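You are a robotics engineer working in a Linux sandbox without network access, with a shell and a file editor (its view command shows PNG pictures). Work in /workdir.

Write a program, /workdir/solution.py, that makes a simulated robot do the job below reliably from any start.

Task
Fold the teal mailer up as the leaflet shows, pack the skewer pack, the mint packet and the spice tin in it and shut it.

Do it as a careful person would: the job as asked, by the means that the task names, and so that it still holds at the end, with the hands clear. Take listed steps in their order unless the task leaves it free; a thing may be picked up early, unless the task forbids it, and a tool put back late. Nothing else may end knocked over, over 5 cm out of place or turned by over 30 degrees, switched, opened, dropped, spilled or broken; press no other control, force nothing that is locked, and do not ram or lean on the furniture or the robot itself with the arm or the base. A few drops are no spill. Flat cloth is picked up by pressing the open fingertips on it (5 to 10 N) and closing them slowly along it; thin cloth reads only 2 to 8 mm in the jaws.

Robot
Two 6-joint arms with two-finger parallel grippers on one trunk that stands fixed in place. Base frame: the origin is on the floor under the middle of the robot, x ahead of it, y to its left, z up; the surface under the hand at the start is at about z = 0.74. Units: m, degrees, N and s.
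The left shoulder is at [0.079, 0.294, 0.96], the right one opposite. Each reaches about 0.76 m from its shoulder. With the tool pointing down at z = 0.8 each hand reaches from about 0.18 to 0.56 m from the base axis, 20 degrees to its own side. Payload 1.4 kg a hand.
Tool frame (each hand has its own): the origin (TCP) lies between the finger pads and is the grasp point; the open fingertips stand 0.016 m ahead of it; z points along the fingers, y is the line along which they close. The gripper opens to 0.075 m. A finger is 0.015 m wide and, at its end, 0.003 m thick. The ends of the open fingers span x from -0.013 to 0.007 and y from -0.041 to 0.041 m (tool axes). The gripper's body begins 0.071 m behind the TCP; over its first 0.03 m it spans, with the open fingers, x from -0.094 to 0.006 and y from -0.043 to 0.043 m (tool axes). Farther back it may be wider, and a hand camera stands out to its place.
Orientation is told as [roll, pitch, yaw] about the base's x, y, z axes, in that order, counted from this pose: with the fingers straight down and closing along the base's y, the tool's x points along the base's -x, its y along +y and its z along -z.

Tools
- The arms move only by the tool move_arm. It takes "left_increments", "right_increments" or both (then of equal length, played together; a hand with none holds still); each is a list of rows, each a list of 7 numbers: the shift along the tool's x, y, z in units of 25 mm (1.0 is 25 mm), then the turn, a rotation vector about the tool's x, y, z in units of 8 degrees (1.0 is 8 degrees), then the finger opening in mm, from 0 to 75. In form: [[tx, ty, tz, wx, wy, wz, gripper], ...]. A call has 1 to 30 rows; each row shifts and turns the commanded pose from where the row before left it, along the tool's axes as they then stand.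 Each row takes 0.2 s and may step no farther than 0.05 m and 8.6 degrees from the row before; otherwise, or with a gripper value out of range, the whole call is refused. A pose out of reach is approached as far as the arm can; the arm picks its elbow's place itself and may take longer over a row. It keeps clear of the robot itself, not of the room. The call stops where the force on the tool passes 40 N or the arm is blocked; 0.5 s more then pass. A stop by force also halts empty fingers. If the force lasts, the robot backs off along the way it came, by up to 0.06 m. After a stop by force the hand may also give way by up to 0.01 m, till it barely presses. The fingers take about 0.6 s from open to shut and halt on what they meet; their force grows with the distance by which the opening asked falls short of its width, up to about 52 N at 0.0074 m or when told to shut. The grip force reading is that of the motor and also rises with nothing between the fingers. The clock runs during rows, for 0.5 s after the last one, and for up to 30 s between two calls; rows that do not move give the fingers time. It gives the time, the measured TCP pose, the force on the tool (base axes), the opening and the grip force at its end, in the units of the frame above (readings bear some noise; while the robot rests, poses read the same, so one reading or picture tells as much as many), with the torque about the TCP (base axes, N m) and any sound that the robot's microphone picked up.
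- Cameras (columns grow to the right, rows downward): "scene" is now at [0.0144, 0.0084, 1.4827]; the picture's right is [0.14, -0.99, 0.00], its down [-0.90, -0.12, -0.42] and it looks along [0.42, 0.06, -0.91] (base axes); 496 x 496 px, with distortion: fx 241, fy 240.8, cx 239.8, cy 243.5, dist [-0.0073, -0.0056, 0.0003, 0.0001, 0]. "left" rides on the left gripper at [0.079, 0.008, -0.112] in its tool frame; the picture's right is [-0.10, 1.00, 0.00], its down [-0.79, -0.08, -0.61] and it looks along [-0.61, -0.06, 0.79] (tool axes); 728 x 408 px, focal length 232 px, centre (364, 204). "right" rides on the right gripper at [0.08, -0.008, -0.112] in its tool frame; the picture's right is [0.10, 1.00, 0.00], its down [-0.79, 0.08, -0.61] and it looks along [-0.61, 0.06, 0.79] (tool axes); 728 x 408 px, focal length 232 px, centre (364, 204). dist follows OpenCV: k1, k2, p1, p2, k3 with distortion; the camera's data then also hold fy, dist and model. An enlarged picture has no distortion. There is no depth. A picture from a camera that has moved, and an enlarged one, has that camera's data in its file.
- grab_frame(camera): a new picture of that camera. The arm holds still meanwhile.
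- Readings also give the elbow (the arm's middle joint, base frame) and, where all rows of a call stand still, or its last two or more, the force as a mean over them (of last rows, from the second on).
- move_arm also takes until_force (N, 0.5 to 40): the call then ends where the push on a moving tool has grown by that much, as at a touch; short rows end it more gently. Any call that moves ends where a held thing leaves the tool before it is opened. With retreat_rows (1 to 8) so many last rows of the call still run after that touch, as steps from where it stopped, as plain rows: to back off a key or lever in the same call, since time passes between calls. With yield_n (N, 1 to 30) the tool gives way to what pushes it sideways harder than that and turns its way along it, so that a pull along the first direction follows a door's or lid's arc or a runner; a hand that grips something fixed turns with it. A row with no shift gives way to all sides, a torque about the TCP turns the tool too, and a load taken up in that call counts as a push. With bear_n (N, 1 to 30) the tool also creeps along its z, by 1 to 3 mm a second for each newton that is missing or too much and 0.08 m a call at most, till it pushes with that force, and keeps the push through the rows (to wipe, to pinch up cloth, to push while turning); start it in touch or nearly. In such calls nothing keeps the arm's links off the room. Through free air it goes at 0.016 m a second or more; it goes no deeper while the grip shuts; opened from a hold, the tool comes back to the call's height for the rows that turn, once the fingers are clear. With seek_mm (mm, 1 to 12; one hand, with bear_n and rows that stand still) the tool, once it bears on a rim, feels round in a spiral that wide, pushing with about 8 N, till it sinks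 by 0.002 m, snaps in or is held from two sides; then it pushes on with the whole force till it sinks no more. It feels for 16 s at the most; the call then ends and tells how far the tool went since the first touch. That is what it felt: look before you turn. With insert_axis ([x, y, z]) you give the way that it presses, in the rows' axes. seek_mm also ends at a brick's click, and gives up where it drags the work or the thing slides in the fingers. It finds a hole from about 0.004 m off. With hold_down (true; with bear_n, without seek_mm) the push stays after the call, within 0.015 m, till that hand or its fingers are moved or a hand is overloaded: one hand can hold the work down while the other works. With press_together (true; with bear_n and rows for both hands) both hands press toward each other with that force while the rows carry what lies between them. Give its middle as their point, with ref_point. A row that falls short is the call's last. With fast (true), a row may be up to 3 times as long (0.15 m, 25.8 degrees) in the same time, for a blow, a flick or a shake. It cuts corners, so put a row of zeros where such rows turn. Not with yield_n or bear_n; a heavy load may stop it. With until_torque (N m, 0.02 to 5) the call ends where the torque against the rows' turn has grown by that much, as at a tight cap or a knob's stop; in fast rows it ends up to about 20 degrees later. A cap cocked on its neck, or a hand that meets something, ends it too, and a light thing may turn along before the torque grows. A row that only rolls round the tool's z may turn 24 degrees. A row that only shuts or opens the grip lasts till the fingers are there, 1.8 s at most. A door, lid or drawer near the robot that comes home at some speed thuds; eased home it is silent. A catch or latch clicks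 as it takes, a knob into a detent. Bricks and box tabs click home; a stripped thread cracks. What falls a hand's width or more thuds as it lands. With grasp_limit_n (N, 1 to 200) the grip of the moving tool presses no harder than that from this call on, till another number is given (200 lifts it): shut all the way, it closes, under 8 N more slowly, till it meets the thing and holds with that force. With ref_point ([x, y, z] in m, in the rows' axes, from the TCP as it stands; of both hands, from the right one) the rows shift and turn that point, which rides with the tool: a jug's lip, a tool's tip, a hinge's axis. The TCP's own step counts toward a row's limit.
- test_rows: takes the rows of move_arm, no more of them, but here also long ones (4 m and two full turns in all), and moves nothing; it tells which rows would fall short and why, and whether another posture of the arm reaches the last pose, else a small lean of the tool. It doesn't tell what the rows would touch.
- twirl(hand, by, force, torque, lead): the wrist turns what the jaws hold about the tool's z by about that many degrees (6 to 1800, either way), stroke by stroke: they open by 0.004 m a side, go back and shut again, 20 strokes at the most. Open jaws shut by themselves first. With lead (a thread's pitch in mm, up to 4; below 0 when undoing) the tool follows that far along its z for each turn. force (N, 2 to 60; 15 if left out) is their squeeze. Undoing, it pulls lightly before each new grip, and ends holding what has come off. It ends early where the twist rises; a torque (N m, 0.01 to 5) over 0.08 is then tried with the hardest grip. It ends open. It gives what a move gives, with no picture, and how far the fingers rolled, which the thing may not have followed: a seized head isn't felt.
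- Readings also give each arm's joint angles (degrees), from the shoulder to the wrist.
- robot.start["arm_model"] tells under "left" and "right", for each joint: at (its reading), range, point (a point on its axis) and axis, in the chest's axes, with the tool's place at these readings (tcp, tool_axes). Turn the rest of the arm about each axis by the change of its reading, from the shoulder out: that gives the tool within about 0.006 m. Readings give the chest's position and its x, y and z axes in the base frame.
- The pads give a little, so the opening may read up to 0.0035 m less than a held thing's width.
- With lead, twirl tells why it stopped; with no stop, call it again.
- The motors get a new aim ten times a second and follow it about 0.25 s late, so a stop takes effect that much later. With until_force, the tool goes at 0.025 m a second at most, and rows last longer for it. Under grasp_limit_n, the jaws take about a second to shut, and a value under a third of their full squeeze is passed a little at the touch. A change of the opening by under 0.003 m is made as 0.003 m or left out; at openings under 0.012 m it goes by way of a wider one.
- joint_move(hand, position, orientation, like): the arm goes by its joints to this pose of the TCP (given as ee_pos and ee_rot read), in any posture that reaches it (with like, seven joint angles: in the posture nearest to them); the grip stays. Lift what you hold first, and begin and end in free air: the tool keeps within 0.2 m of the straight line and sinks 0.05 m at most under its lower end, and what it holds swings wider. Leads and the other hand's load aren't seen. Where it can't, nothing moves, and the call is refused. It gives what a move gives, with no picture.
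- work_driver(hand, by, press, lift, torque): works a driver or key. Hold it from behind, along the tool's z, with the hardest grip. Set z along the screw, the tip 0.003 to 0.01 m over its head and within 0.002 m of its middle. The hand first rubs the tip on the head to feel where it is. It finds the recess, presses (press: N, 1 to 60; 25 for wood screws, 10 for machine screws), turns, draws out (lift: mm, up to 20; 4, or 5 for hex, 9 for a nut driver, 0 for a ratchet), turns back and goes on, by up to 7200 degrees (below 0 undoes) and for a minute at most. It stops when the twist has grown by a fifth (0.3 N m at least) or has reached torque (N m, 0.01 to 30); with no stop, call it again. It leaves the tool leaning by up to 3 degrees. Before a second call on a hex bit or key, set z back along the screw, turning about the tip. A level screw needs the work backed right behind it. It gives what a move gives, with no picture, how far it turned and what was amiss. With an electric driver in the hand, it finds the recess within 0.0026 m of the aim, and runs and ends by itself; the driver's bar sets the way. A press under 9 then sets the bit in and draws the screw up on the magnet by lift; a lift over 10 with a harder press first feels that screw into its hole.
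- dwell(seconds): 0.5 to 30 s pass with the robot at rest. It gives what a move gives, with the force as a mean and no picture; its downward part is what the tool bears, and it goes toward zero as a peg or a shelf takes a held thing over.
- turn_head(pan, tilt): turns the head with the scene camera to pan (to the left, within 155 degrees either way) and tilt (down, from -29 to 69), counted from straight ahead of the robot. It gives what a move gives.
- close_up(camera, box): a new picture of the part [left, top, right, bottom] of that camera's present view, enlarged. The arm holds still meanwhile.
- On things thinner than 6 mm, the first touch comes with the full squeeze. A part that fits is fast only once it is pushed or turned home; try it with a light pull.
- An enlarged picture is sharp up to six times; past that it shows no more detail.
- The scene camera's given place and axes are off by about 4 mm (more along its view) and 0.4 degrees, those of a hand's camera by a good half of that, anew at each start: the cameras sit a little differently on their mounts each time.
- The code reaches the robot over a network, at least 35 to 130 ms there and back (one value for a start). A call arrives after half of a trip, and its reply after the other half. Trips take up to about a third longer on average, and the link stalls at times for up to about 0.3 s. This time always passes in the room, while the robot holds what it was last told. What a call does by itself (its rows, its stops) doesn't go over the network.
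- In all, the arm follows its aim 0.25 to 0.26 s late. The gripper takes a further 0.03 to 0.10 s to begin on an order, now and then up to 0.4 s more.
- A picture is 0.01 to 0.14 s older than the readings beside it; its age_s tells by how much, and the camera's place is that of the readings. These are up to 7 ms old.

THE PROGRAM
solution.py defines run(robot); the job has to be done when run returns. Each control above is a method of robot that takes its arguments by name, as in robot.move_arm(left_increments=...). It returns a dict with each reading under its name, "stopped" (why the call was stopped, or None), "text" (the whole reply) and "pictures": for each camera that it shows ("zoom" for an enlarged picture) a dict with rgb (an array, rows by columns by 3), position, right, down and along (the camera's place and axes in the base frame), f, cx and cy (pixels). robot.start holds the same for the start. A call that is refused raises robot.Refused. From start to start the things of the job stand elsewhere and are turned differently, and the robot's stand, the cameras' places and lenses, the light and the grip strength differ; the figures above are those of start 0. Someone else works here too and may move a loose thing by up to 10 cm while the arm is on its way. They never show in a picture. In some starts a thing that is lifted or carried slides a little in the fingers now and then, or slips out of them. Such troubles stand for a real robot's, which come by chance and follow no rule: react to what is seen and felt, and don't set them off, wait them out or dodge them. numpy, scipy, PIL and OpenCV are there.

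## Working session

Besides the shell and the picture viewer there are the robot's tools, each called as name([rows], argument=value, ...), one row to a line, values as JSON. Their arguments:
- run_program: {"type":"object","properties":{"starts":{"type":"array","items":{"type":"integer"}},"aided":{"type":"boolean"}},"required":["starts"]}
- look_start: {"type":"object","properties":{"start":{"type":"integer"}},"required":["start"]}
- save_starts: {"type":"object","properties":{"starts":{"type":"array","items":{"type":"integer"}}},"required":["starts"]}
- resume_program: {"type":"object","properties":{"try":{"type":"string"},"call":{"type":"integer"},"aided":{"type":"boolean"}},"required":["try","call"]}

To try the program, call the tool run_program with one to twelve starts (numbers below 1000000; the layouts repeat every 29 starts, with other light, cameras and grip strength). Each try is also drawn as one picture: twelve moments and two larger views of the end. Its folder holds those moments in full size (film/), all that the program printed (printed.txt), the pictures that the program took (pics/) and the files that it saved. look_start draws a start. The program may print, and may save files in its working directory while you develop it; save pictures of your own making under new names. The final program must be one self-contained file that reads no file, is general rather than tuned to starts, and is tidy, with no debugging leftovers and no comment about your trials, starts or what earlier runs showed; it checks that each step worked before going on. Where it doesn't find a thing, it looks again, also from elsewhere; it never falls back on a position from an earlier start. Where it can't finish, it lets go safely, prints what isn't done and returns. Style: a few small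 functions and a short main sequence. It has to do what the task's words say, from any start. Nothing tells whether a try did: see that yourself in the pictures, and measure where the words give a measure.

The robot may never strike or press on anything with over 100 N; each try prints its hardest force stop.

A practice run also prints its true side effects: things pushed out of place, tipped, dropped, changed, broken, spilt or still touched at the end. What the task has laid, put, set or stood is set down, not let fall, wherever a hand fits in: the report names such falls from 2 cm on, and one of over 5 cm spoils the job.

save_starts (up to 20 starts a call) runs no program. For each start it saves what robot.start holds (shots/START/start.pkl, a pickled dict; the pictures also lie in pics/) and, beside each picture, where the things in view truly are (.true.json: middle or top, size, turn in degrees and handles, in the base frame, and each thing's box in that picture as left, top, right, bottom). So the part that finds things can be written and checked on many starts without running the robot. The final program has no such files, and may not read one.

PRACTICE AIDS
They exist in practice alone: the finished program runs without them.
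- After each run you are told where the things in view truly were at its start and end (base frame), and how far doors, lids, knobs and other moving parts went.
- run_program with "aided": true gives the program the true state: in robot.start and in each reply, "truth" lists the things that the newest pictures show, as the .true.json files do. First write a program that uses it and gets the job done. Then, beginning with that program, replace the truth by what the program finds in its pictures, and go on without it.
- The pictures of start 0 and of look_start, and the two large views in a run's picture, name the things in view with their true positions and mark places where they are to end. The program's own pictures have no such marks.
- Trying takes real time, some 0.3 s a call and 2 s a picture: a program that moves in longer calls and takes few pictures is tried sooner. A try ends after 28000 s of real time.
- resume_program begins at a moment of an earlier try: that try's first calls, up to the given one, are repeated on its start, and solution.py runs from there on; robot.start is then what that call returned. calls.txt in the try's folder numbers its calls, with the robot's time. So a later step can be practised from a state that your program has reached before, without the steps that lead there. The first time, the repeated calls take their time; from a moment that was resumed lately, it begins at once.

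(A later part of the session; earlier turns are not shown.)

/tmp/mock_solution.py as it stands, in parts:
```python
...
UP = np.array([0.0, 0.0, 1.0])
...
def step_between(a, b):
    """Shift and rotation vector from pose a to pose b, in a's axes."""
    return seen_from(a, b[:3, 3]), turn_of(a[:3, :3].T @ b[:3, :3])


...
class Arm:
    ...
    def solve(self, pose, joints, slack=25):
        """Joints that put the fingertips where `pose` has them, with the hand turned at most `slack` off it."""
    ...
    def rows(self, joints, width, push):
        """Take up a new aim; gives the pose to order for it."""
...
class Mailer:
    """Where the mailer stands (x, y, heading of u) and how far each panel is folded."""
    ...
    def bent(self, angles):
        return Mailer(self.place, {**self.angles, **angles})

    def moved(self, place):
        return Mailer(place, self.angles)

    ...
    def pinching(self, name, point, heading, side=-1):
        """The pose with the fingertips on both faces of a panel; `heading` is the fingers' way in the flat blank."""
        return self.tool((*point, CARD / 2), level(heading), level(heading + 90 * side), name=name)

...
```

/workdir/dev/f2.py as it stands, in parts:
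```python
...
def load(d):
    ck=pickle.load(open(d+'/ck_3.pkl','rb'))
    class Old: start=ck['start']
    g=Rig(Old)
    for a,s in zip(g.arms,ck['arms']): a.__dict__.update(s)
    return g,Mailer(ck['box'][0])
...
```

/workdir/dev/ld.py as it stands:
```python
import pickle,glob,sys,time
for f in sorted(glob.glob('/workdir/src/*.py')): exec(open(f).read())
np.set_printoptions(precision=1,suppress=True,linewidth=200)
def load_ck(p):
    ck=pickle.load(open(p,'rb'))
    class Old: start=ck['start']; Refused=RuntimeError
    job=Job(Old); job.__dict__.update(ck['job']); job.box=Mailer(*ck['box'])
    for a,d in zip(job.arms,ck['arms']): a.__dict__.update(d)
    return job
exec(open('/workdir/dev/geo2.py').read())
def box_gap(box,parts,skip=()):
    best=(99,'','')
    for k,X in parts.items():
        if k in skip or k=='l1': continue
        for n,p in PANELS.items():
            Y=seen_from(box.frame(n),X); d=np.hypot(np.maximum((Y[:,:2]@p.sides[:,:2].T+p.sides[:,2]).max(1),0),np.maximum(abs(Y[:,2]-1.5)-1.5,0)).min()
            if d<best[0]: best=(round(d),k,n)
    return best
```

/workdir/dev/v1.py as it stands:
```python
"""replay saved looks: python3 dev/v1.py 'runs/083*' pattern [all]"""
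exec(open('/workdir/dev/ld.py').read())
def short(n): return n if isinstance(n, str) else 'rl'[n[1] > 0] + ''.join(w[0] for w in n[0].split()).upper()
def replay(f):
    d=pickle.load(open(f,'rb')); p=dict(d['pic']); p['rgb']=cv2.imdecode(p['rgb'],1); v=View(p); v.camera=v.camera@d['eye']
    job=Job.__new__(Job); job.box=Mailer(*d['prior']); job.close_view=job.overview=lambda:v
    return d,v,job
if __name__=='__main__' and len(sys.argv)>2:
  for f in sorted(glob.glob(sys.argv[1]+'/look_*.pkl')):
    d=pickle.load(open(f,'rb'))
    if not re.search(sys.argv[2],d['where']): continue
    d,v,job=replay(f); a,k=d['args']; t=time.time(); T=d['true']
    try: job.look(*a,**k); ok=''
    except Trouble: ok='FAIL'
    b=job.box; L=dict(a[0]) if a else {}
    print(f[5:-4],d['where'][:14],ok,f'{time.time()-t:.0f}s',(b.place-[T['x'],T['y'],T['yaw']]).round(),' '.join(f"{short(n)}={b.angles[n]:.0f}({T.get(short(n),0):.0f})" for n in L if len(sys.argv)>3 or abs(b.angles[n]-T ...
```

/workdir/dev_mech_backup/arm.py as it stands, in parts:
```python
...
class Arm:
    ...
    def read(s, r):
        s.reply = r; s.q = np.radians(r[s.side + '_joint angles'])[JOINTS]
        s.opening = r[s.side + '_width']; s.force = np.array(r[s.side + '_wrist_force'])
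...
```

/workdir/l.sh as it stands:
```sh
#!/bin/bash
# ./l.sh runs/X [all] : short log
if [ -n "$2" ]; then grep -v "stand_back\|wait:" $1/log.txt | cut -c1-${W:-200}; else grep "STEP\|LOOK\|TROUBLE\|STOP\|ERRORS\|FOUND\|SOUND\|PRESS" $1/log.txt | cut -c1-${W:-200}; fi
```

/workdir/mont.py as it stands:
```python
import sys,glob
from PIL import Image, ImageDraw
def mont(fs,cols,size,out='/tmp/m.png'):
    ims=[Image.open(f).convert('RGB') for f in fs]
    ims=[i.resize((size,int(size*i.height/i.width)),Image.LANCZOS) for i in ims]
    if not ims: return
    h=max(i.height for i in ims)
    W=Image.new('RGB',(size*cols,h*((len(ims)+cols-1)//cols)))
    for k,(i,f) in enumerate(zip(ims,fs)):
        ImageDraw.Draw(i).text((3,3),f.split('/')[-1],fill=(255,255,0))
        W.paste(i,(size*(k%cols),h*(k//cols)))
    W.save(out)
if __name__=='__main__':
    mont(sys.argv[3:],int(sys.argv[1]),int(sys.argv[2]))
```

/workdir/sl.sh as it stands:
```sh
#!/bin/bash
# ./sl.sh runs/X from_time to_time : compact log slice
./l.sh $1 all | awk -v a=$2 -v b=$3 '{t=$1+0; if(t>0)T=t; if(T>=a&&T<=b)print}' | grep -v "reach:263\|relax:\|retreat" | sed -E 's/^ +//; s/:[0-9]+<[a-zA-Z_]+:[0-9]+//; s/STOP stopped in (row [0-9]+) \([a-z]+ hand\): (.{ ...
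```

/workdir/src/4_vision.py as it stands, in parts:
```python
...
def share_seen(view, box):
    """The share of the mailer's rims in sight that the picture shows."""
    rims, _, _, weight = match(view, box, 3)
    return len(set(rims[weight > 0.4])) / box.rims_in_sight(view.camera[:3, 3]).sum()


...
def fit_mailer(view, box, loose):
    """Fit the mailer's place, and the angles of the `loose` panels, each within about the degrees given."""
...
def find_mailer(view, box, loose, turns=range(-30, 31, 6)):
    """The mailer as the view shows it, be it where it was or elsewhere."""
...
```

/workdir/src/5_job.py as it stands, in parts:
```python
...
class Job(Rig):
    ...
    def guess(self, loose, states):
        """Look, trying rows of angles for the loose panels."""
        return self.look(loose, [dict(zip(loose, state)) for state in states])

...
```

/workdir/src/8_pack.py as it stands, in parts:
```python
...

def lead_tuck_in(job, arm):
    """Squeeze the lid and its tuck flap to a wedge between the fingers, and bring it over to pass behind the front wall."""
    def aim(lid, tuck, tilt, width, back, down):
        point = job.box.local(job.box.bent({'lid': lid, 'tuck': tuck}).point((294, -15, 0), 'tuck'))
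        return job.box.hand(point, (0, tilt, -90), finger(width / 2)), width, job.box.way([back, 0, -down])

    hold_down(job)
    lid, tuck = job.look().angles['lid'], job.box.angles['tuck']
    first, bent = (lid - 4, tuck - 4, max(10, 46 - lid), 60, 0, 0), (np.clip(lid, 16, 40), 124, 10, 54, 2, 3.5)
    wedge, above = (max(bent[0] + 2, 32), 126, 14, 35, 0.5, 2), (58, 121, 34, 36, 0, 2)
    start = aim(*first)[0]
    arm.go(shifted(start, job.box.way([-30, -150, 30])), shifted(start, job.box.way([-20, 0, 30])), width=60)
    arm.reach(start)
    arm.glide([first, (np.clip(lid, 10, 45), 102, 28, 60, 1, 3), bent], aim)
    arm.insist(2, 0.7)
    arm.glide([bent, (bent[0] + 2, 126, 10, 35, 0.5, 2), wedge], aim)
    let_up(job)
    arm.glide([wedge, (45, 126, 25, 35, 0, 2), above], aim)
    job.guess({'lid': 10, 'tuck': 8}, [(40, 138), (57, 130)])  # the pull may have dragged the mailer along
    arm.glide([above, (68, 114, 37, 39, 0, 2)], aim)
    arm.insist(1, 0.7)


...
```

```bash
cd /workdir; grep -a "LOOK lead_tuck_in" runs/099*/log.txt | grep -a "tuck=1[23]" | sed -E 's/runs.099_start//; s/log.txt//; s/lead_tuck_in:[0-9]*<shut_lid:[0-9]*//; s/ (front|back|[lr][A-Z]+)=[-0-9()]*//g' | cut -c1-120 | head -12; cat > /tmp/v.py <<'E'
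exec(open('dev/v1.py').read().split("if __name__")[0])
k=0
for d0 in sorted(glob.glob('runs/099*')):
  n=0
  for f in sorted(glob.glob(d0+'/look_*.pkl')):
    d=pickle.load(open(f,'rb'))
    if 'lead_tuck_in' not in d['where'] or not d['args'][0] or n>0: continue
    n+=1; d,v,job=replay(f); a,kw=d['args']; T=d['true']
    loose={**{name: 2 for name, angle in job.box.angles.items() if angle}, **dict(a[0])}
    b=max((find_mailer(v, job.box.bent(g), loose, range(-30,31,6)) for g in a[1]), key=partial(likeness,v))
    print(d0[9:],'prior',(job.box.place-[T['x'],T['y'],T['yaw']]).round(),'got',(b.place-[T['x'],T['y'],T['yaw']]).round(),round(b.angles['lid']),round(T['lid']),round(b.angles['tuck']),round(T['tuck']),'share',round(share_seen(v,b),2))
    if k<3: cv2.imwrite(f'/tmp/lk{k}.png',cv2.imdecode(d['pic']['rgb'],1)[...,::-1]); k+=1
E
python3 /tmp/v.py; python3 mont.py 3 400 /tmp/lk?.png; sed -n '/^def find_mailer/,/^def calibrate/p' src/4_vision.py | head -60
```

```text
start20 prior [-7. -5.  0.] got [-8. -5.  0.] 38 54 138 125 share 0.16
start29 prior [-1. -3.  1.] got [ 1. -3.  1.] 46 46 130 130 share 0.27
start32 prior [-0.  3.  1.] got [-5.  1. -0.] 55 41 130 139 share 0.31
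start33 prior [5. 3. 0.] got [ 6.  3. -0.] 40 47 138 132 share 0.24
start35 prior [ 3. -2.  1.] got [ 0. -4.  0.] 40 56 138 128 share 0.2
start39 prior [-4. -4.  0.] got [-4. -4.  0.] 43 51 138 127 share 0.25
start40 prior [-3.  7. -0.] got [-3.  7. -0.] 58 52 130 128 share 0.31
start42 prior [3. 2. 0.] got [2. 0. 0.] 40 48 138 129 share 0.2
start55 prior [4. 1. 0.] got [-1. -1. -0.] 68 44 130 140 share 0.28
def find_mailer(view, box, loose, turns=range(-30, 31, 6)):
    """The mailer as the view shows it, be it where it was or elsewhere."""
    found, other = fit_mailer(view, box, loose), rough_place(view, box, turns)
    if (np.abs(other.place - found.place) > [12, 12, 6]).any():
        other = fit_mailer(view, other, loose)
        found = other if explained(view, other) > 1.1 * explained(view, found) else found
    return found.moved([*found.place[:2], wrapped(found.place[2])])


def sight_camera(view, box, guess, spread=(20, 20, 20, 0.1, 0.1, 0.1), gates=(60, 45, 30, 20, 12, 8, 5, 3, 2, 2)):
    """The pose from which a camera truly sees the mailer, and its covariance (in the camera's axes)."""
    def state(six):
        view.camera = guess @ nudge(six)
        return box

    covariance = align(view, state, np.zeros(6), spread, gates)[1]
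    return view.camera, covariance


def calibrate(arm, box, shots):
```

View /tmp/m.png

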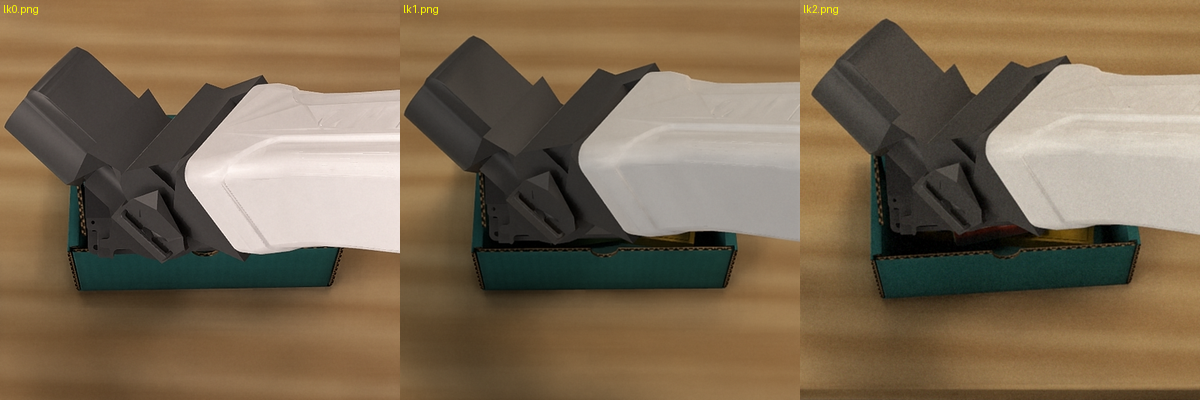

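```bash
cd /workdir; cat > /tmp/v.py <<'E'
exec(open('dev/v1.py').read().split("if __name__")[0])
for d0 in sorted(glob.glob('runs/099*')):
  n=0
  for f in sorted(glob.glob(d0+'/look_*.pkl')):
    d=pickle.load(open(f,'rb'))
    if 'lead_tuck_in' not in d['where'] or not d['args'][0] or n>0: continue
    n+=1; d,v,job=replay(f); T=d['true']; t=np.array([T['x'],T['y'],T['yaw']])
    out=[]
    for off in ([0,0,0],[14,5,0],[22,-10,3],[-10,10,-3]):
        b=fit_mailer(v, job.box.moved(job.box.place+off).bent({'lid':50,'tuck':132}), {})
        out.append((b.place-t).round())
    print(d0[9:],'prior',(job.box.place-t).round(),*out)
E
python3 /tmp/v.py; sed -n '/^def fit_mailer/,/^def rough/p' src/4_vision.py; for s in 33 42; do echo == $s; t=$(grep -a "STEP 17" runs/099_start$s/log.txt | cut -d' ' -f1); W=190 ./sl.sh runs/099_start$s $t 2000 | grep -a "| .*\(x=\|y=\|base=\)\|TROUBLE\|LOOK check" | sed -E 's/ q[-0-9,]* sent[-0-9,]*//; s/ (front|back|[lr][A-Z]+|s[kp][a-z]|mi[a-z])=[-0-9()]*//g; s/ F[-0-9,]+//g' | cut -c1-150 | head -22; done
```

```text
start20 prior [-7. -5.  0.] [-7. -4.  0.] [15.  5.  6.] [ 17. -14.   2.] [-7.  4.  0.]
start29 prior [-1. -3.  1.] [-3. -3.  1.] [11.  6.  9.] [ 34. -16.   3.] [-3.  5.  1.]
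start32 prior [-0.  3.  1.] [-9.  1. -0.] [24. 13.  4.] [26. -3.  3.] [-10.   9.  -0.]
start33 prior [5. 3. 0.] [ 2.  2. -0.] [21. 16. 11.] [38. -8.  2.] [ 2. 11. -0.]
start35 prior [ 3. -2.  1.] [ 1. -3.  0.] [ 1. -3.  0.] [ 29. -11.   5.] [-1.  7.  0.]
start39 prior [-4. -4.  0.] [-4. -4.  0.] [16.  6.  5.] [20. -8.  9.] [-4.  6. -0.]
start40 prior [-3.  7. -0.] [-3.  7. -0.] [15. 17.  6.] [20.  2.  6.] [-3. 16. -0.]
start42 prior [3. 2. 0.] [-1. -0.  0.] [18.  7.  2.] [ 33. -10.   2.] [-1.  8.  0.]
start55 prior [4. 1. 0.] [-4. -1. -0.] [28. 12.  6.] [32. -6.  2.] [-5.  8. -0.]
def fit_mailer(view, box, loose):
    """Fit the mailer's place, and the angles of the `loose` panels, each within about the degrees given."""
    def state(numbers):
        return box.moved(numbers[:3]).bent(dict(zip(loose, numbers[3:])))

    numbers, spread = np.r_[box.place, [box.angles[name] for name in loose]], np.r_[20, 20, 8, list(loose.values())]
    numbers = align(view, state, numbers, np.r_[spread[:3], np.minimum(spread[3:], 1)], (12, 8, 5))[0]
    for i in np.flatnonzero(spread[3:] > 3) + 3:
        changes = np.arange(0, 2 * spread[i], 2.5)
        trials = [(explained(view, state(numbers + change * np.eye(len(numbers))[i]), 5) - 4 * (change / spread[i]) ** 2, change)
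                  for change in np.r_[changes, -changes[1:]]]
        numbers[i] += max(trials)[1]
    return state(align(view, state, numbers, np.minimum(spread, 4), (5, 3, 2, 2))[0])


def find_mailer(view, box, loose, turns=range(-30, 31, 6)):
    """The mailer as the view shows it, be it where it was or elsewhere."""
    found, other = fit_mailer(view, box, loose), rough_place(view, box, turns)
    if (np.abs(other.place - found.place) > [12, 12, 6]).any():
        other = fit_mailer(view, other, loose)
        found = other if explained(view, other) > 1.1 * explained(view, found) else found
    return found.moved([*found.place[:2], wrapped(found.place[2])])


def sight_camera(view, box, guess, spread=(20, 20, 20, 0.1, 0.1, 0.1), gates=(60, 45, 30, 20, 12, 8, 5, 3, 2, 2)):
    """The pose from which a camera truly sees the mailer, and its covariance (in the camera's axes)."""
    def state(six):
        view.camera = guess @ nudge(six)
        return box

    covariance = align(view, state, np.zeros(6), spread, gates)[1]
    return view.camera, covariance


def calibrate(arm, box, shots):
    """Find an arm's errors, and its camera's place on the hand, from (joints, view) shots of the flat blank."""
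    mount = np.linalg.inv(arm.forward(shots[0][0])[0]) @ shots[0][1].camera
    spread, unsteady = np.repeat([0.06, 0.06, 15, 2.5, 0.005], 3), np.diag(np.repeat([1.2, 0.004], 3) ** 2)

    def cameras(numbers):
        return [arm.truly(joints, numbers[:9]) @ mount @ nudge(numbers[9:]) for joints, _ in shots]

    def misses(numbers):
        return np.concatenate([np.linalg.solve(np.linalg.cholesky(covariance + unsteady), np.concatenate(step_between(seen, camera)))
                               for (seen, covariance), camera in zip(sights, cameras(numbers))] + [numbers / spread])

    numbers = np.r_[arm.errors, np.zeros(6)]
    for _ in range(2):
        sights = [sight_camera(view, box, camera) for (_, view), camera in zip(shots, cameras(numbers))]
        fit = least_squares(misses, numbers, x_scale=spread, loss='cauchy', f_scale=2.5, max_nfev=25)
        numbers = fit.x
    expect(np.median(np.abs(fit.fun)) < 1.2, f'the {arm.name} camera gives no steady sight of the blank')
    arm.errors, arm.mount = numbers[:9], mount @ nudge(numbers[9:])


def table_top(view, box):
    """The free part of the table, on the chart, and the x of its near edge."""
    coloured = np.uint8(view.chart((view.yellowness > 0.22) | (view.redness > 0.3) | view.teal) > 0.5)
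    solid = cv2.morphologyEx(cv2.morphologyEx(coloured, cv2.MORPH_CLOSE, np.ones((3, 3))), cv2.MORPH_OPEN, np.ones((15, 15)))
    patches = cv2.connectedComponents(solid)[1]
    top = binary_fill_holes(patches == np.median(patches[stencil([box.corners('back')]) > 0]))
    edge = np.median(CHART[top.argmax(0)[top.any(0)], 0, 0]) + 8
    return (cv2.morphologyEx(np.uint8(top), cv2.MORPH_CLOSE, np.ones((21, 21))) > 0) & (CHART[..., 0] > edge), edge


GOODS = {'skewer pack': (158, 36, 16), 'mint packet': (95, 52, 16), 'spice tin': (85, 55, 17)}  # in the order of packing
HIDDEN = 215  # nearer than this, the robot's own body may hide part of a thing


def patches_of(view, name):
    """The solid patches of a picture that have the colour of one of the goods."""
    mask = {'skewer pack': (view.yellowness > 0.6) & (view.redness > 0.1) & (view.redness < 0.43),
            'mint packet': (view.yellowness > 0.24) & (view.redness < 0.03),
            'spice tin': view.redness > 0.43}[name]
    mask = cv2.morphologyEx(np.uint8(mask), cv2.MORPH_OPEN, np.ones((3, 3)))
    mask = np.uint8(binary_fill_holes(cv2.morphologyEx(mask, cv2.MORPH_CLOSE, np.ones((7, 7)))))
    return cv2.morphologyEx(mask, cv2.MORPH_OPEN, cv2.getStructuringElement(cv2.MORPH_ELLIPSE, (1 + 2 * int(view.focal / 110),) * 2))


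def outline_of(name, place, margin=0):
    half = np.array(GOODS[name][:2]) / 2 + margin
    return carry(frame([*place[:2], 0], turning(np.radians(place[2]) * UP)), [(*half * way, 0) for way in ((1, 1), (-1, 1), (-1, -1), (1, -1))])


def find_good(view, name, height=0):
    """Places (x, y, heading) of patches that have the colour and size of one of the goods, lying `height` over the table."""
    length, width, thickness = GOODS[name]
    contours = cv2.findContours(patches_of(view, name), cv2.RETR_EXTERNAL, cv2.CHAIN_APPROX_NONE)[0]
    for contour in sorted(contours, key=cv2.contourArea, reverse=True):
        spots = view.spots(contour[:, 0], height + thickness / 2)[:, :2]
        centre, sides, heading = cv2.minAreaRect(np.float32(spots))
        least = (25, 20) if spots[:, 0].min() < HIDDEN else (length - 11, width - 11)
        if least[0] < max(sides) < length + 19 and least[1] < min(sides) < width + 19:
            yield np.array([*centre, heading + 90 * (sides[1] > sides[0])])
== 33
1195 follow R p29,-14,159 e9,1,1 w35 |
1202 follow R p0,-13,142 e12,2,16 w35 | lid=29 tuck=135 x=425
1243 LOOK check_lid:1686 [411.1  -1.7  -1.3] d7,2,0 lid=51(26) tuck=72(82) |
TROUBLE the lid is not shut check_lid:1687
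1280 follow R p27,-16,139 e0,-1,-7 w54 | lid=27 tuck=143
1287 ease L p-27,97,76 e2,0,-2 w40 |
1311 in_place R p-3,-13,126 e2,2,2 w49 | lid=34 tuck=133 x=407
1336 LOOK check_lid:1686 [402.6   0.8  -0.5] d7,2,-1 lid=49(27) tuck=50(87) | 
TROUBLE the lid is not shut check_lid:1687
1387 follow R p3,-16,128 e-4,-1,-11 w34 | lid=33 x=394
1389 follow R p-8,-17,117 e1,-2,-4 w35 | lid=43 tuck=145 x=392 y=-3
1439 LOOK check_lid:1686 [403.    0.9  -0.5] d98,685,-37 base=-1(90) lid=91(10) tuck=56(134)
1494 LOOK check_lid:1686 [403.    0.9  -0.5] d98,685,-37 base=-1(90) lid=91(10) tuck=56(134)
1550 LOOK check_lid:1686 [403.    0.9  -0.5] d98,685,-37 base=-1(90) lid=91(10) tuck=56(134)
== 42
1178 follow R p20,-11,153 e18,4,11 w35 | lid=17
1182 follow R p0,-13,142 e12,2,16 w35 | lid=28 x=415 y=10
1196 in_place R p-19,-14,122 e6,1,16 w50 | lid=44 tuck=120 x=417
1225 LOOK check_lid:1686 [402.7  12.3  -1.6] d0,-1,-1 lid=38(27) tuck=78(81)
TROUBLE the lid is not shut check_lid:1687
1272 follow R p-13,-16,124 e-2,-1,-3 w35 | lid=44 tuck=136
1273 follow R p-21,-16,111 e3,-1,2 w35 | lid=54 x=401
1285 in_place R p-22,-16,111 e2,-1,3 w49 | lid=50 tuck=123 x=403
1311 LOOK check_lid:1686 [390.7  14.5  -1.1] d3,-1,0 lid=44(31) tuck=65(82) 
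TROUBLE the lid is not shut check_lid:1687
1358 follow R p-10,-16,124 e-2,-1,-5 w34 | lid=42 tuck=139 x=385
1373 in_place R p-19,-16,114 e2,-1,4 w49 | lid=45 tuck=128 x=385
1397 LOOK check_lid:1686 [374.4  17.3  -0.1] d2,-1,0 lid=49(31) tuck=71(85)
TROUBLE the lid is not shut check_lid:1687
1428 reach R p-39,-16,166 e-8,-1,11 w60 | lid=34 x=374 yaw=1
1428 reach R p-38,-17,163 e-7,-2,7 w60 | lid=39 tuck=90
1429 reach R p-34,-21,155 e-3,-6,0 w60 | lid=44 tuck=94 x=387 y=15 yaw=6
1430 reach R p-26,-17,150 e5,-2,-5 w60 | tuck=91 x=406 y=17
1434 follow R p-1,-22,115 e6,-7,-9 w54 | lid=42 tuck=115 x=438 y=14 yaw=10
1485 LOOK check_lid:1686 [447.5  16.    8.3] d8,1,-1 base=-3(0) lid=87(31) tuck=76(85)
TROUBLE the lid is not shut check_lid:1687
1509 shut_lid:1664 R p-17,-14,135 e5,-6,10 w48 | x=452 y=115 yaw=12
```

```bash
cd /workdir; ./l.sh runs/099_start33 all | awk '{t=$1+0; if(t>0)T=t; if(T>=1389&&T<=1440)print}' | sed -E 's/ q[-0-9,]* sent[-0-9,]*//; s/ (front|back|[lr][A-Z]+|s[kp][a-z]|mi[a-z])=[-0-9()]*//g; s/ F[-0-9,]+//g' | grep -av LOOK | cut -c1-150 | head -24; echo; t=$(grep -a "STEP 3 " runs/099_start36/log.txt | cut -d' ' -f1); ./l.sh runs/099_start36 all | awk -v a=$t '{t=$1+0; if(t>0)T=t; if(T>=a+78&&T<=a+150)print}' | sed -E 's/ ([lr][A-Z]+|s[kp][a-z]|mi[a-z])=[-0-9()]*//g' | cut -c1-210 | head -30
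```

```text
  1389 follow:314<glide:320 R p-8,-17,117 e1,-2,-4 w35 | lid=43 tuck=145 x=392 y=-3
  1397 ease:285<retreat:1726 L p-31,184,156 e-2,-2,3 w40 |
  1398 in_place:347<grip:297 L p-31,184,157 e-2,-2,3 w54 |
  1399 retreat:1728 L p-28,213,182 e1,-3,2 w54 |
  1400 ease:285<lift:288 L p-31,213,182 e-2,-3,2 w54 |
  1402 lift:289<retreat:1730 L p-26,215,253 e3,-1,3 w54 |
  1402 ease:285<retreat:1726 R p-8,-17,118 e1,-2,-4 w35 |
  1409 in_place:347<grip:297 R p-8,-17,118 e1,-2,-3 w49 | lid=37 tuck=134
  1410 retreat:1728 R p-33,-16,148 e-2,-1,-7 w49 | lid=19 tuck=136 x=370 y=-1 base=9
  1411 ease:285<lift:288 R p-33,-16,149 e-2,-1,-5 w49 |
  1412 lift:289<retreat:1730 R p-29,-10,222 e3,5,-2 w49 | lid=12 x=390 y=11 base=19
  1420 stand_by:840<check_lid:1681 L p-236,507,215 e-196,292,75 w0 R p-225,-492,212 e-185,-277,72 w0 q-64,2,106,73,86,0 sent-8,4,132,25,51,18 | x
  1421 relax:384<stand_by:840 |
  1422 relax:384<stand_by:840 |
  1424 stand_by:840<check_lid:1681 L p-45,216,139 e-5,1,-1 w0 R p-48,-215,137 e-8,0,-3 w0 |
  1428 reach:257<check_lid:1682 R p-19,-192,80 e1,-2,0 w75 |
  1429 reach:267<check_lid:1682 R p-21,-190,79 e-1,0,-1 w75 |
  1430 reach:267<check_lid:1682 R p-22,-190,80 e-2,0,0 w75 |
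  1431 reach:267<check_lid:1682 R p-17,-189,82 e3,1,2 w75 |
  1432 reach:267<check_lid:1682 R p-19,-191,78 e1,-1,-2 w75 |
  1436 stand_by:840<check_lid:1684 L p-38,214,141 e2,-1,1 w0 R p-40,-213,141 e0,2,1 w0 |

  303 reach:267<fold_front_wall:1186 R p-92,-47,65 e6,3,12 w75 F0,2,-5 q49,22,141,-36,67,-53 sent49,21,141,-38,66,-54 |
  303 reach:267<fold_front_wall:1186 R p-97,-46,58 e1,4,6 w75 F-3,-3,3 |
  304 reach:267<fold_front_wall:1186 R p-99,-51,49 e-1,-1,-3 w75 F-5,-3,3 |
  305 reach:267<fold_front_wall:1186 R p-98,-50,51 e1,0,-1 w75 F0,0,-5 |
  307 fold_front_wall:1187 R p-78,-51,42 e-2,-1,1 w75 F-6,-4,3 |
  309 fold_front_wall:1189 R p-67,-46,61 e16,4,19 w2 F3,2,-4 q47,27,138,-39,67,-55 sent48,27,139,-38,66,-54 | front=38 back=20 base=20
  310 pinch:292<fold_front_wall:1190 R p-68,-47,59 e15,3,18 w2 F5,3,-2 |
  311 ease:285<fold_front_wall:1191 L p107,-1,6 e2,-1,1 w0 F1,3,5 |
  313 fold_front_wall:1192 L p80,200,119 e6,0,-6 w0 F0,0,-4 |
  315 follow:314<fold_front_wall:1193 R p-56,-49,42 e5,1,-5 w2 F-6,-2,3 | front=78 x=406 y=115 yaw=11 base=10
  317 follow:314<fold_front_wall:1193 R p-30,-49,27 e10,1,-14 w2 F-10,-3,3 | front=111 x=423 y=118 base=3
  319 follow:314<fold_front_wall:1193 R p-20,-50,16 e4,0,-11 w2 F-4,-1,7 | front=136 back=18 x=429 y=111 yaw=5 base=0
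  320 follow:314<fold_front_wall:1193 R p-17,-46,14 e4,4,-6 w2 F-4,0,8 | front=140 x=435 y=113 yaw=0
  330 follow:314<fold_front_wall:1195 R p-15,-45,14 e38,5,-32 w2 F-3,2,8 q29,92,18,81,23,-43 sent37,41,99,21,46,-51 |
  331 relax:384<follow:314 |
  331 relax:384<follow:314 |
TROUBLE the arm stopped: right hand out of reach, approached as far as the arm can follow:314<fold_front_wall:1195
  332 ease:285<retreat:1726 L p77,201,121 e0,1,0 w0 F2,2,0 |
  334 in_place:347<grip:297 L p77,201,121 e0,1,0 w14 F2,0,0 |
  335 retreat:1728 L p76,229,148 e4,1,-2 w14 F0,0,-3 |
  336 ease:285<lift:288 L p72,228,149 e0,0,-1 w14 F0,0,-4 |
  337 lift:289<retreat:1730 L p78,230,225 e6,2,4 w14 F1,-2,-2 |
  338 ease:285<retreat:1726 R p-16,-43,16 e0,1,1 w2 F0,0,2 |
  339 in_place:347<grip:297 R p-16,-43,17 e-1,1,1 w16 F-1,0,1 | front=133
  340 retreat:1728 R p-2,-74,31 e-2,3,-1 w16 F6,4,-2 | front=124 x=454 y=93 yaw=5 base=2
  341 ease:285<lift:288 R p0,-76,32 e-1,1,0 w16 F6,3,-3 | x=456
  342 lift:289<retreat:1730 R p-1,-76,111 e-1,1,9 w16 F10,3,0 | front=93 back=24 x=452 base=30
348 LOOK check_front_wall:1201 [395.6 116.5  10. ] d-129,394,60 base=15(20) front=0(93) back=14(24) | 
  370 ease:285<retreat:1726 L p-172,439,218 e0,0,-2 w14 F2,4,1 |
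  372 in_place:347<grip:297 L p-172,439,218 e0,0,-2 w28 F1,4,1 |
```

```bash
cd /workdir; grep -a "look_again" runs/099_start36/log.txt | cut -c1-80; grep -a -n "out of reach" runs/099_start36/calls.txt | cut -c1-200 | head -3; cat > /tmp/b.py <<'E'
exec(open('dev/ld.py').read())
job=load_ck('runs/099_start36/ck_3.pkl'); a=job.right; print(np.degrees(a.limits).round(), np.degrees(a.errors[:6]))
for place in ([395.6,116.5,10],[425,0,0],[410,60,4]):
  box=Mailer(place); print(place)
  for head in (47,):
    q=np.radians([48,27,139,-38,66,-54]); a.aim=q; a.drift=np.zeros(6)
    for ang,down in ((62,3),(80,4),(100,6),(120,6),(130,6),(140,6),(145,6),(150,6),(155,6),(150,6),(144,6),(138,6)):
        P=box.bent({'front':ang}).pinching('front',(-107,-50),head); q=a.solve(P,q); a.rows(q,0,-down*UP)
        if ang>125 and (place[1]>100 or ang==155): print(ang,np.degrees(q).round(),np.degrees(a.sent).round(), round(np.degrees(np.linalg.norm(step_between(a.goal,P)[1])),1))
E
python3 /tmp/b.py; grep -a "fold_front_wall:119[0-9] R" runs/09[78]*/log.txt | grep -ac . ; grep -ah "look_again:[0-9]*<fold_front" runs/09[0789]*/log.txt | awk '{print $4,$5,$6,$7}' | tr -d '[]' | awk '$2>60' | sort -k2 -n | cut -c1-20 | tr '\n' ';'
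```

```text
238 LOOK look_again:1120<fold_front_wall:1172 [392.2 117.3   9.3] d-6,3,0  | 
394 LOOK look_again:1120<fold_front_wall:1172 [395.6 116.5  10. ] d-129,394,60 b
455 LOOK look_again:1120<fold_front_wall:1172 [395.6 116.5  10. ] d-129,394,60 b
518 LOOK look_again:1120<fold_front_wall:1172 [395.6 116.5  10. ] d-129,394,60 b
580 LOOK look_again:1120<fold_front_wall:1172 [395.6 116.5  10. ] d-129,394,60 b
[[-148.  -88.    2.  -88.    2. -118.]
 [ 173.  118.  175.   88.  178.  118.]] [ 0.6 -0.7  0.9  0.3  2.1  0.4]
[395.6, 116.5, 10]
130 [ 32.  79.  35.  80.  30. -58.] [ 31.  82.  35.  77.  34. -60.] 0.0
140 [ 30.  86.  24.  85.  27. -53.] [ 30.  89.  25.  82.  31. -53.] 6.0
145 [ 30.  88.  22.  85.  25. -49.] [ 29.  91.  22.  82.  29. -50.] 9.2
150 [ 29.  91.  19.  85.  23. -46.] [ 28.  94.  20.  82.  27. -46.] 12.3
155 [ 28.  93.  17.  85.  21. -42.] [ 28.  96.  17.  82.  25. -43.] 15.2
150 [ 29.  91.  19.  85.  23. -46.] [ 29.  91.  22.  82.  28. -48.] 12.3
144 [ 30.  88.  22.  85.  25. -50.] [ 30.  88.  25.  82.  30. -52.] 8.6
138 [ 30.  85.  25.  85.  28. -54.] [ 31.  85.  27.  82.  32. -56.] 4.6
[425, 0, 0]
155 [ 14.  80.  45.  85.  25. -57.] [ 14.  83.  45.  81.  28. -57.] 11.8
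[410, 60, 4]
155 [ 22.  85.  34.  85.  22. -50.] [ 21.  88.  34.  81.  26. -51.] 11.7
128
403.7 66. 7. ;404.7 67.3 7.1 d-3,-;405.1 83.3 3.4 d4,2,;399.7 84.9 4.3 d-1,8;402.9 96.8 8.7 d8,-6;397. 103.3 4.7 d4,-1;398.9 103.5 5. ;395.6 116.5 10. ;395.6 116.5 10. ;395.6 116.5 10. ;395.6 116.5 10. ;392.2 117.3 9.3 d-6,;
```

```bash
cd /workdir; cat > /tmp/v.py <<'E'
exec(open('dev/v1.py').read().split("if __name__")[0])
for d0 in sorted(glob.glob('runs/099*')):
  n=0
  for f in sorted(glob.glob(d0+'/look_*.pkl')):
    d=pickle.load(open(f,'rb'))
    if 'lead_tuck_in' not in d['where'] or not d['args'][0] or n>0: continue
    n+=1; d,v,job=replay(f); T=d['true']; t=np.array([T['x'],T['y'],T['yaw']])
    out=[]
    for off in ([0,0,0],[7,-3,1],[12,5,0],[16,-8,2]):
        box=job.box.moved(job.box.place+off).bent({'lid':50,'tuck':132})
        b=max((fit_mailer(v, box.moved(box.place-[back,0,0]), {}) for back in (0,8,16,24)), key=partial(explained,v))
        out.append((b.place-t).round())
    print(d0[9:],'prior',(job.box.place-t).round(),*out)
E
python3 /tmp/v.py; cat > /tmp/v2.py <<'E'
exec(open('dev/v1.py').read().split("if __name__")[0])
k=0
for f in sorted(glob.glob('runs/09[89]*/look_*.pkl')):
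    d=pickle.load(open(f,'rb'))
    if 'check_lid' not in d['where'] or abs(d['true']['base'])>5: continue
    T=d['true']
    if T['lid']<40:
        k+=1
        if k%3: continue
    d,v,job=replay(f); t=np.array([T['x'],T['y'],T['yaw']]); t0=time.time()
    try: job.guess({'lid':12,'tuck':12},[(90,88),(55,70),(30,85)]); ok=''
    except Trouble: ok='FAIL'
    b=job.box; print(f[5:-4].replace('start','').replace('look_',''),ok,(b.place-t).round(),f"lid {b.angles['lid']:.0f}({T['lid']:.0f}) tuck {b.angles['tuck']:.0f}({T['tuck']:.0f}) {time.time()-t0:.0f}s")
E
python3 /tmp/v2.py
```

```text
start20 prior [-7. -5.  0.] [-7. -4.  0.] [-7. -4.  0.] [-7. -4.  0.] [-7. -4.  0.]
start29 prior [-1. -3.  1.] [-3. -3.  1.] [-3. -3.  1.] [-3.  2.  1.] [-3. -3.  1.]
start32 prior [-0.  3.  1.] [-9.  1. -0.] [-9.  1. -0.] [-10.   8.  -0.] [-8. -7. -0.]
start33 prior [5. 3. 0.] [ 2.  2. -0.] [ 2.  2. -0.] [ 2.  2. -0.] [ 2.  2. -0.]
start35 prior [ 3. -2.  1.] [ 1. -3.  0.] [ 1. -3.  0.] [ 1. -3.  0.] [ 1. -4.  0.]
start39 prior [-4. -4.  0.] [-4. -4.  0.] [-4. -4.  0.] [-4. -4.  0.] [-4. -4.  0.]
start40 prior [-3.  7. -0.] [-3.  7. -0.] [-3.  7. -0.] [-3.  7. -0.] [-3.  1. -0.]
start42 prior [3. 2. 0.] [-1. -0.  0.] [-1. -0.  0.] [-1. -0.  0.] [-1. -0.  0.]
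start55 prior [4. 1. 0.] [-4. -1. -0.] [-4. -1. -0.] [-5.  5. -0.] [-4. -1. -0.]
098_16/1218  [10.  0.  0.] lid 44(91) tuck 70(88) 1s
098_18/1263  [ 1. -1. -0.] lid 45(91) tuck 71(88) 1s
098_19/1133  [ -4. -10.  -0.] lid 46(91) tuck 59(88) 1s
098_20/1348  [-5. -5.  0.] lid 66(53) tuck 56(75) 2s
098_20/1408  [-8. -6. -0.] lid 39(55) tuck 76(69) 3s
098_20/1500  [-7. -6. -0.] lid 49(91) tuck 70(88) 2s
098_26/1103  [-5. -3. -0.] lid 46(91) tuck 62(88) 2s
098_5/1306  [-3.  2. -0.] lid 45(91) tuck 82(88) 2s
098_8/1240  [ 1.  1. -0.] lid 46(91) tuck 83(88) 2s
098_9/1181  [-1.  4.  1.] lid 46(91) tuck 84(88) 2s
099_20/1515  [-4. -5. -0.] lid 32(33) tuck 78(81) 1s
099_29/1231  [ 1. -4.  0.] lid 27(26) tuck 108(80) 2s
099_29/1507  [-4. -4.  0.] lid 62(29) tuck 99(85) 2s
099_33/1243  [ 5.  2. -0.] lid 33(26) tuck 101(82) 1s
099_35/1309  [ 1. -3. -1.] lid 33(35) tuck 84(82) 2s
099_35/1577  [ 1. -2. -0.] lid 36(38) tuck 87(82) 1s
099_39/1505  [-0. -3.  0.] lid 36(29) tuck 84(88) 2s
099_40/1239  [1. 7. 1.] lid 34(30) tuck 77(80) 1s
099_40/1513  [-4.  8. -0.] lid 44(30) tuck 69(87) 2s
099_42/1311  [ 3. -1. -0.] lid 31(31) tuck 83(82) 2s
099_42/1550  [-1. -2. -0.] lid 31(25) tuck 76(78) 4s
099_55/1228  [-3. -1. -0.] lid 27(24) tuck 83(84) 2s
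```

```bash
cd /workdir; for s in 32 55; do grep -a -B4 -m1 "TROUBLE a pose" runs/099_start$s/log.txt | sed -E 's/ (front|back|[lr][A-Z]+|s[kp][a-z]|mi[a-z])=[-0-9()]*//g; s/ F[-0-9,]+//g' | cut -c1-170; grep -a "TROUBLE a pose" runs/099_start$s/log.txt | cut -c1-100 | uniq -c; done; grep -a -B8 -m1 "TROUBLE the mailer is not" runs/099_start55/log.txt | tail -3 | cut -c1-100;  grep -a "TROUBLE\|LOOK check_lid" runs/099_start55/log.txt | sed -E 's/ (front|back|[lr][A-Z]+|s[kp][a-z]|mi[a-z])=[-0-9()]*//g' | cut -c1-120 | head -14
```

```text
  1185 retreat:1728 R p285,501,265 e1,1,0 w14 |
  1186 ease:285<lift:288 R p286,499,267 e2,-1,2 w14 |
  1187 lift:289<retreat:1730 R p287,496,337 e3,-4,3 w14 |
  1189 stand_back:836<retreat:1732 L p217,-549,218 e0,0,-2 w14 R p289,496,223 e4,-2,-1 w14 |
TROUBLE a pose is out of reach solve:216<route:233
      8 TROUBLE a pose is out of reach solve:216<route:233
  1297 retreat:1728 R p284,508,259 e2,1,-1 w14 |
  1298 ease:285<lift:288 R p285,505,260 e3,-2,-1 w14 |
  1300 lift:289<retreat:1730 R p283,504,333 e2,-3,3 w14 |
  1301 stand_back:836<retreat:1732 L p238,-551,217 e2,-1,-2 w14 R p285,507,218 e3,1,-2 w14 |
TROUBLE a pose is out of reach solve:216<route:233
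      2 TROUBLE a pose is out of reach solve:216<route:233
1118 LOOK check_lid:1686 [435.9   2.1   3. ] d25,4,0 lid=43(24) tuck=63(85) | 
1173 LOOK check_lid:1686 [435.9   2.1   3. ] d25,4,0 lid=44(24) tuck=63(84) | 
1228 LOOK check_lid:1686 [435.9   2.1   3. ] d25,4,0 lid=44(24) tuck=63(84) | 
1283 LOOK check_lid:1686 [ 408.4   -5.2 -177.2] d-3,-3,-180 base=3(0) lid=38(24) tuck=103(84) | 
TROUBLE the lid is not shut check_lid:1687
TROUBLE a pose is out of reach solve:216<route:233
TROUBLE a pose is out of reach solve:216<route:233
```

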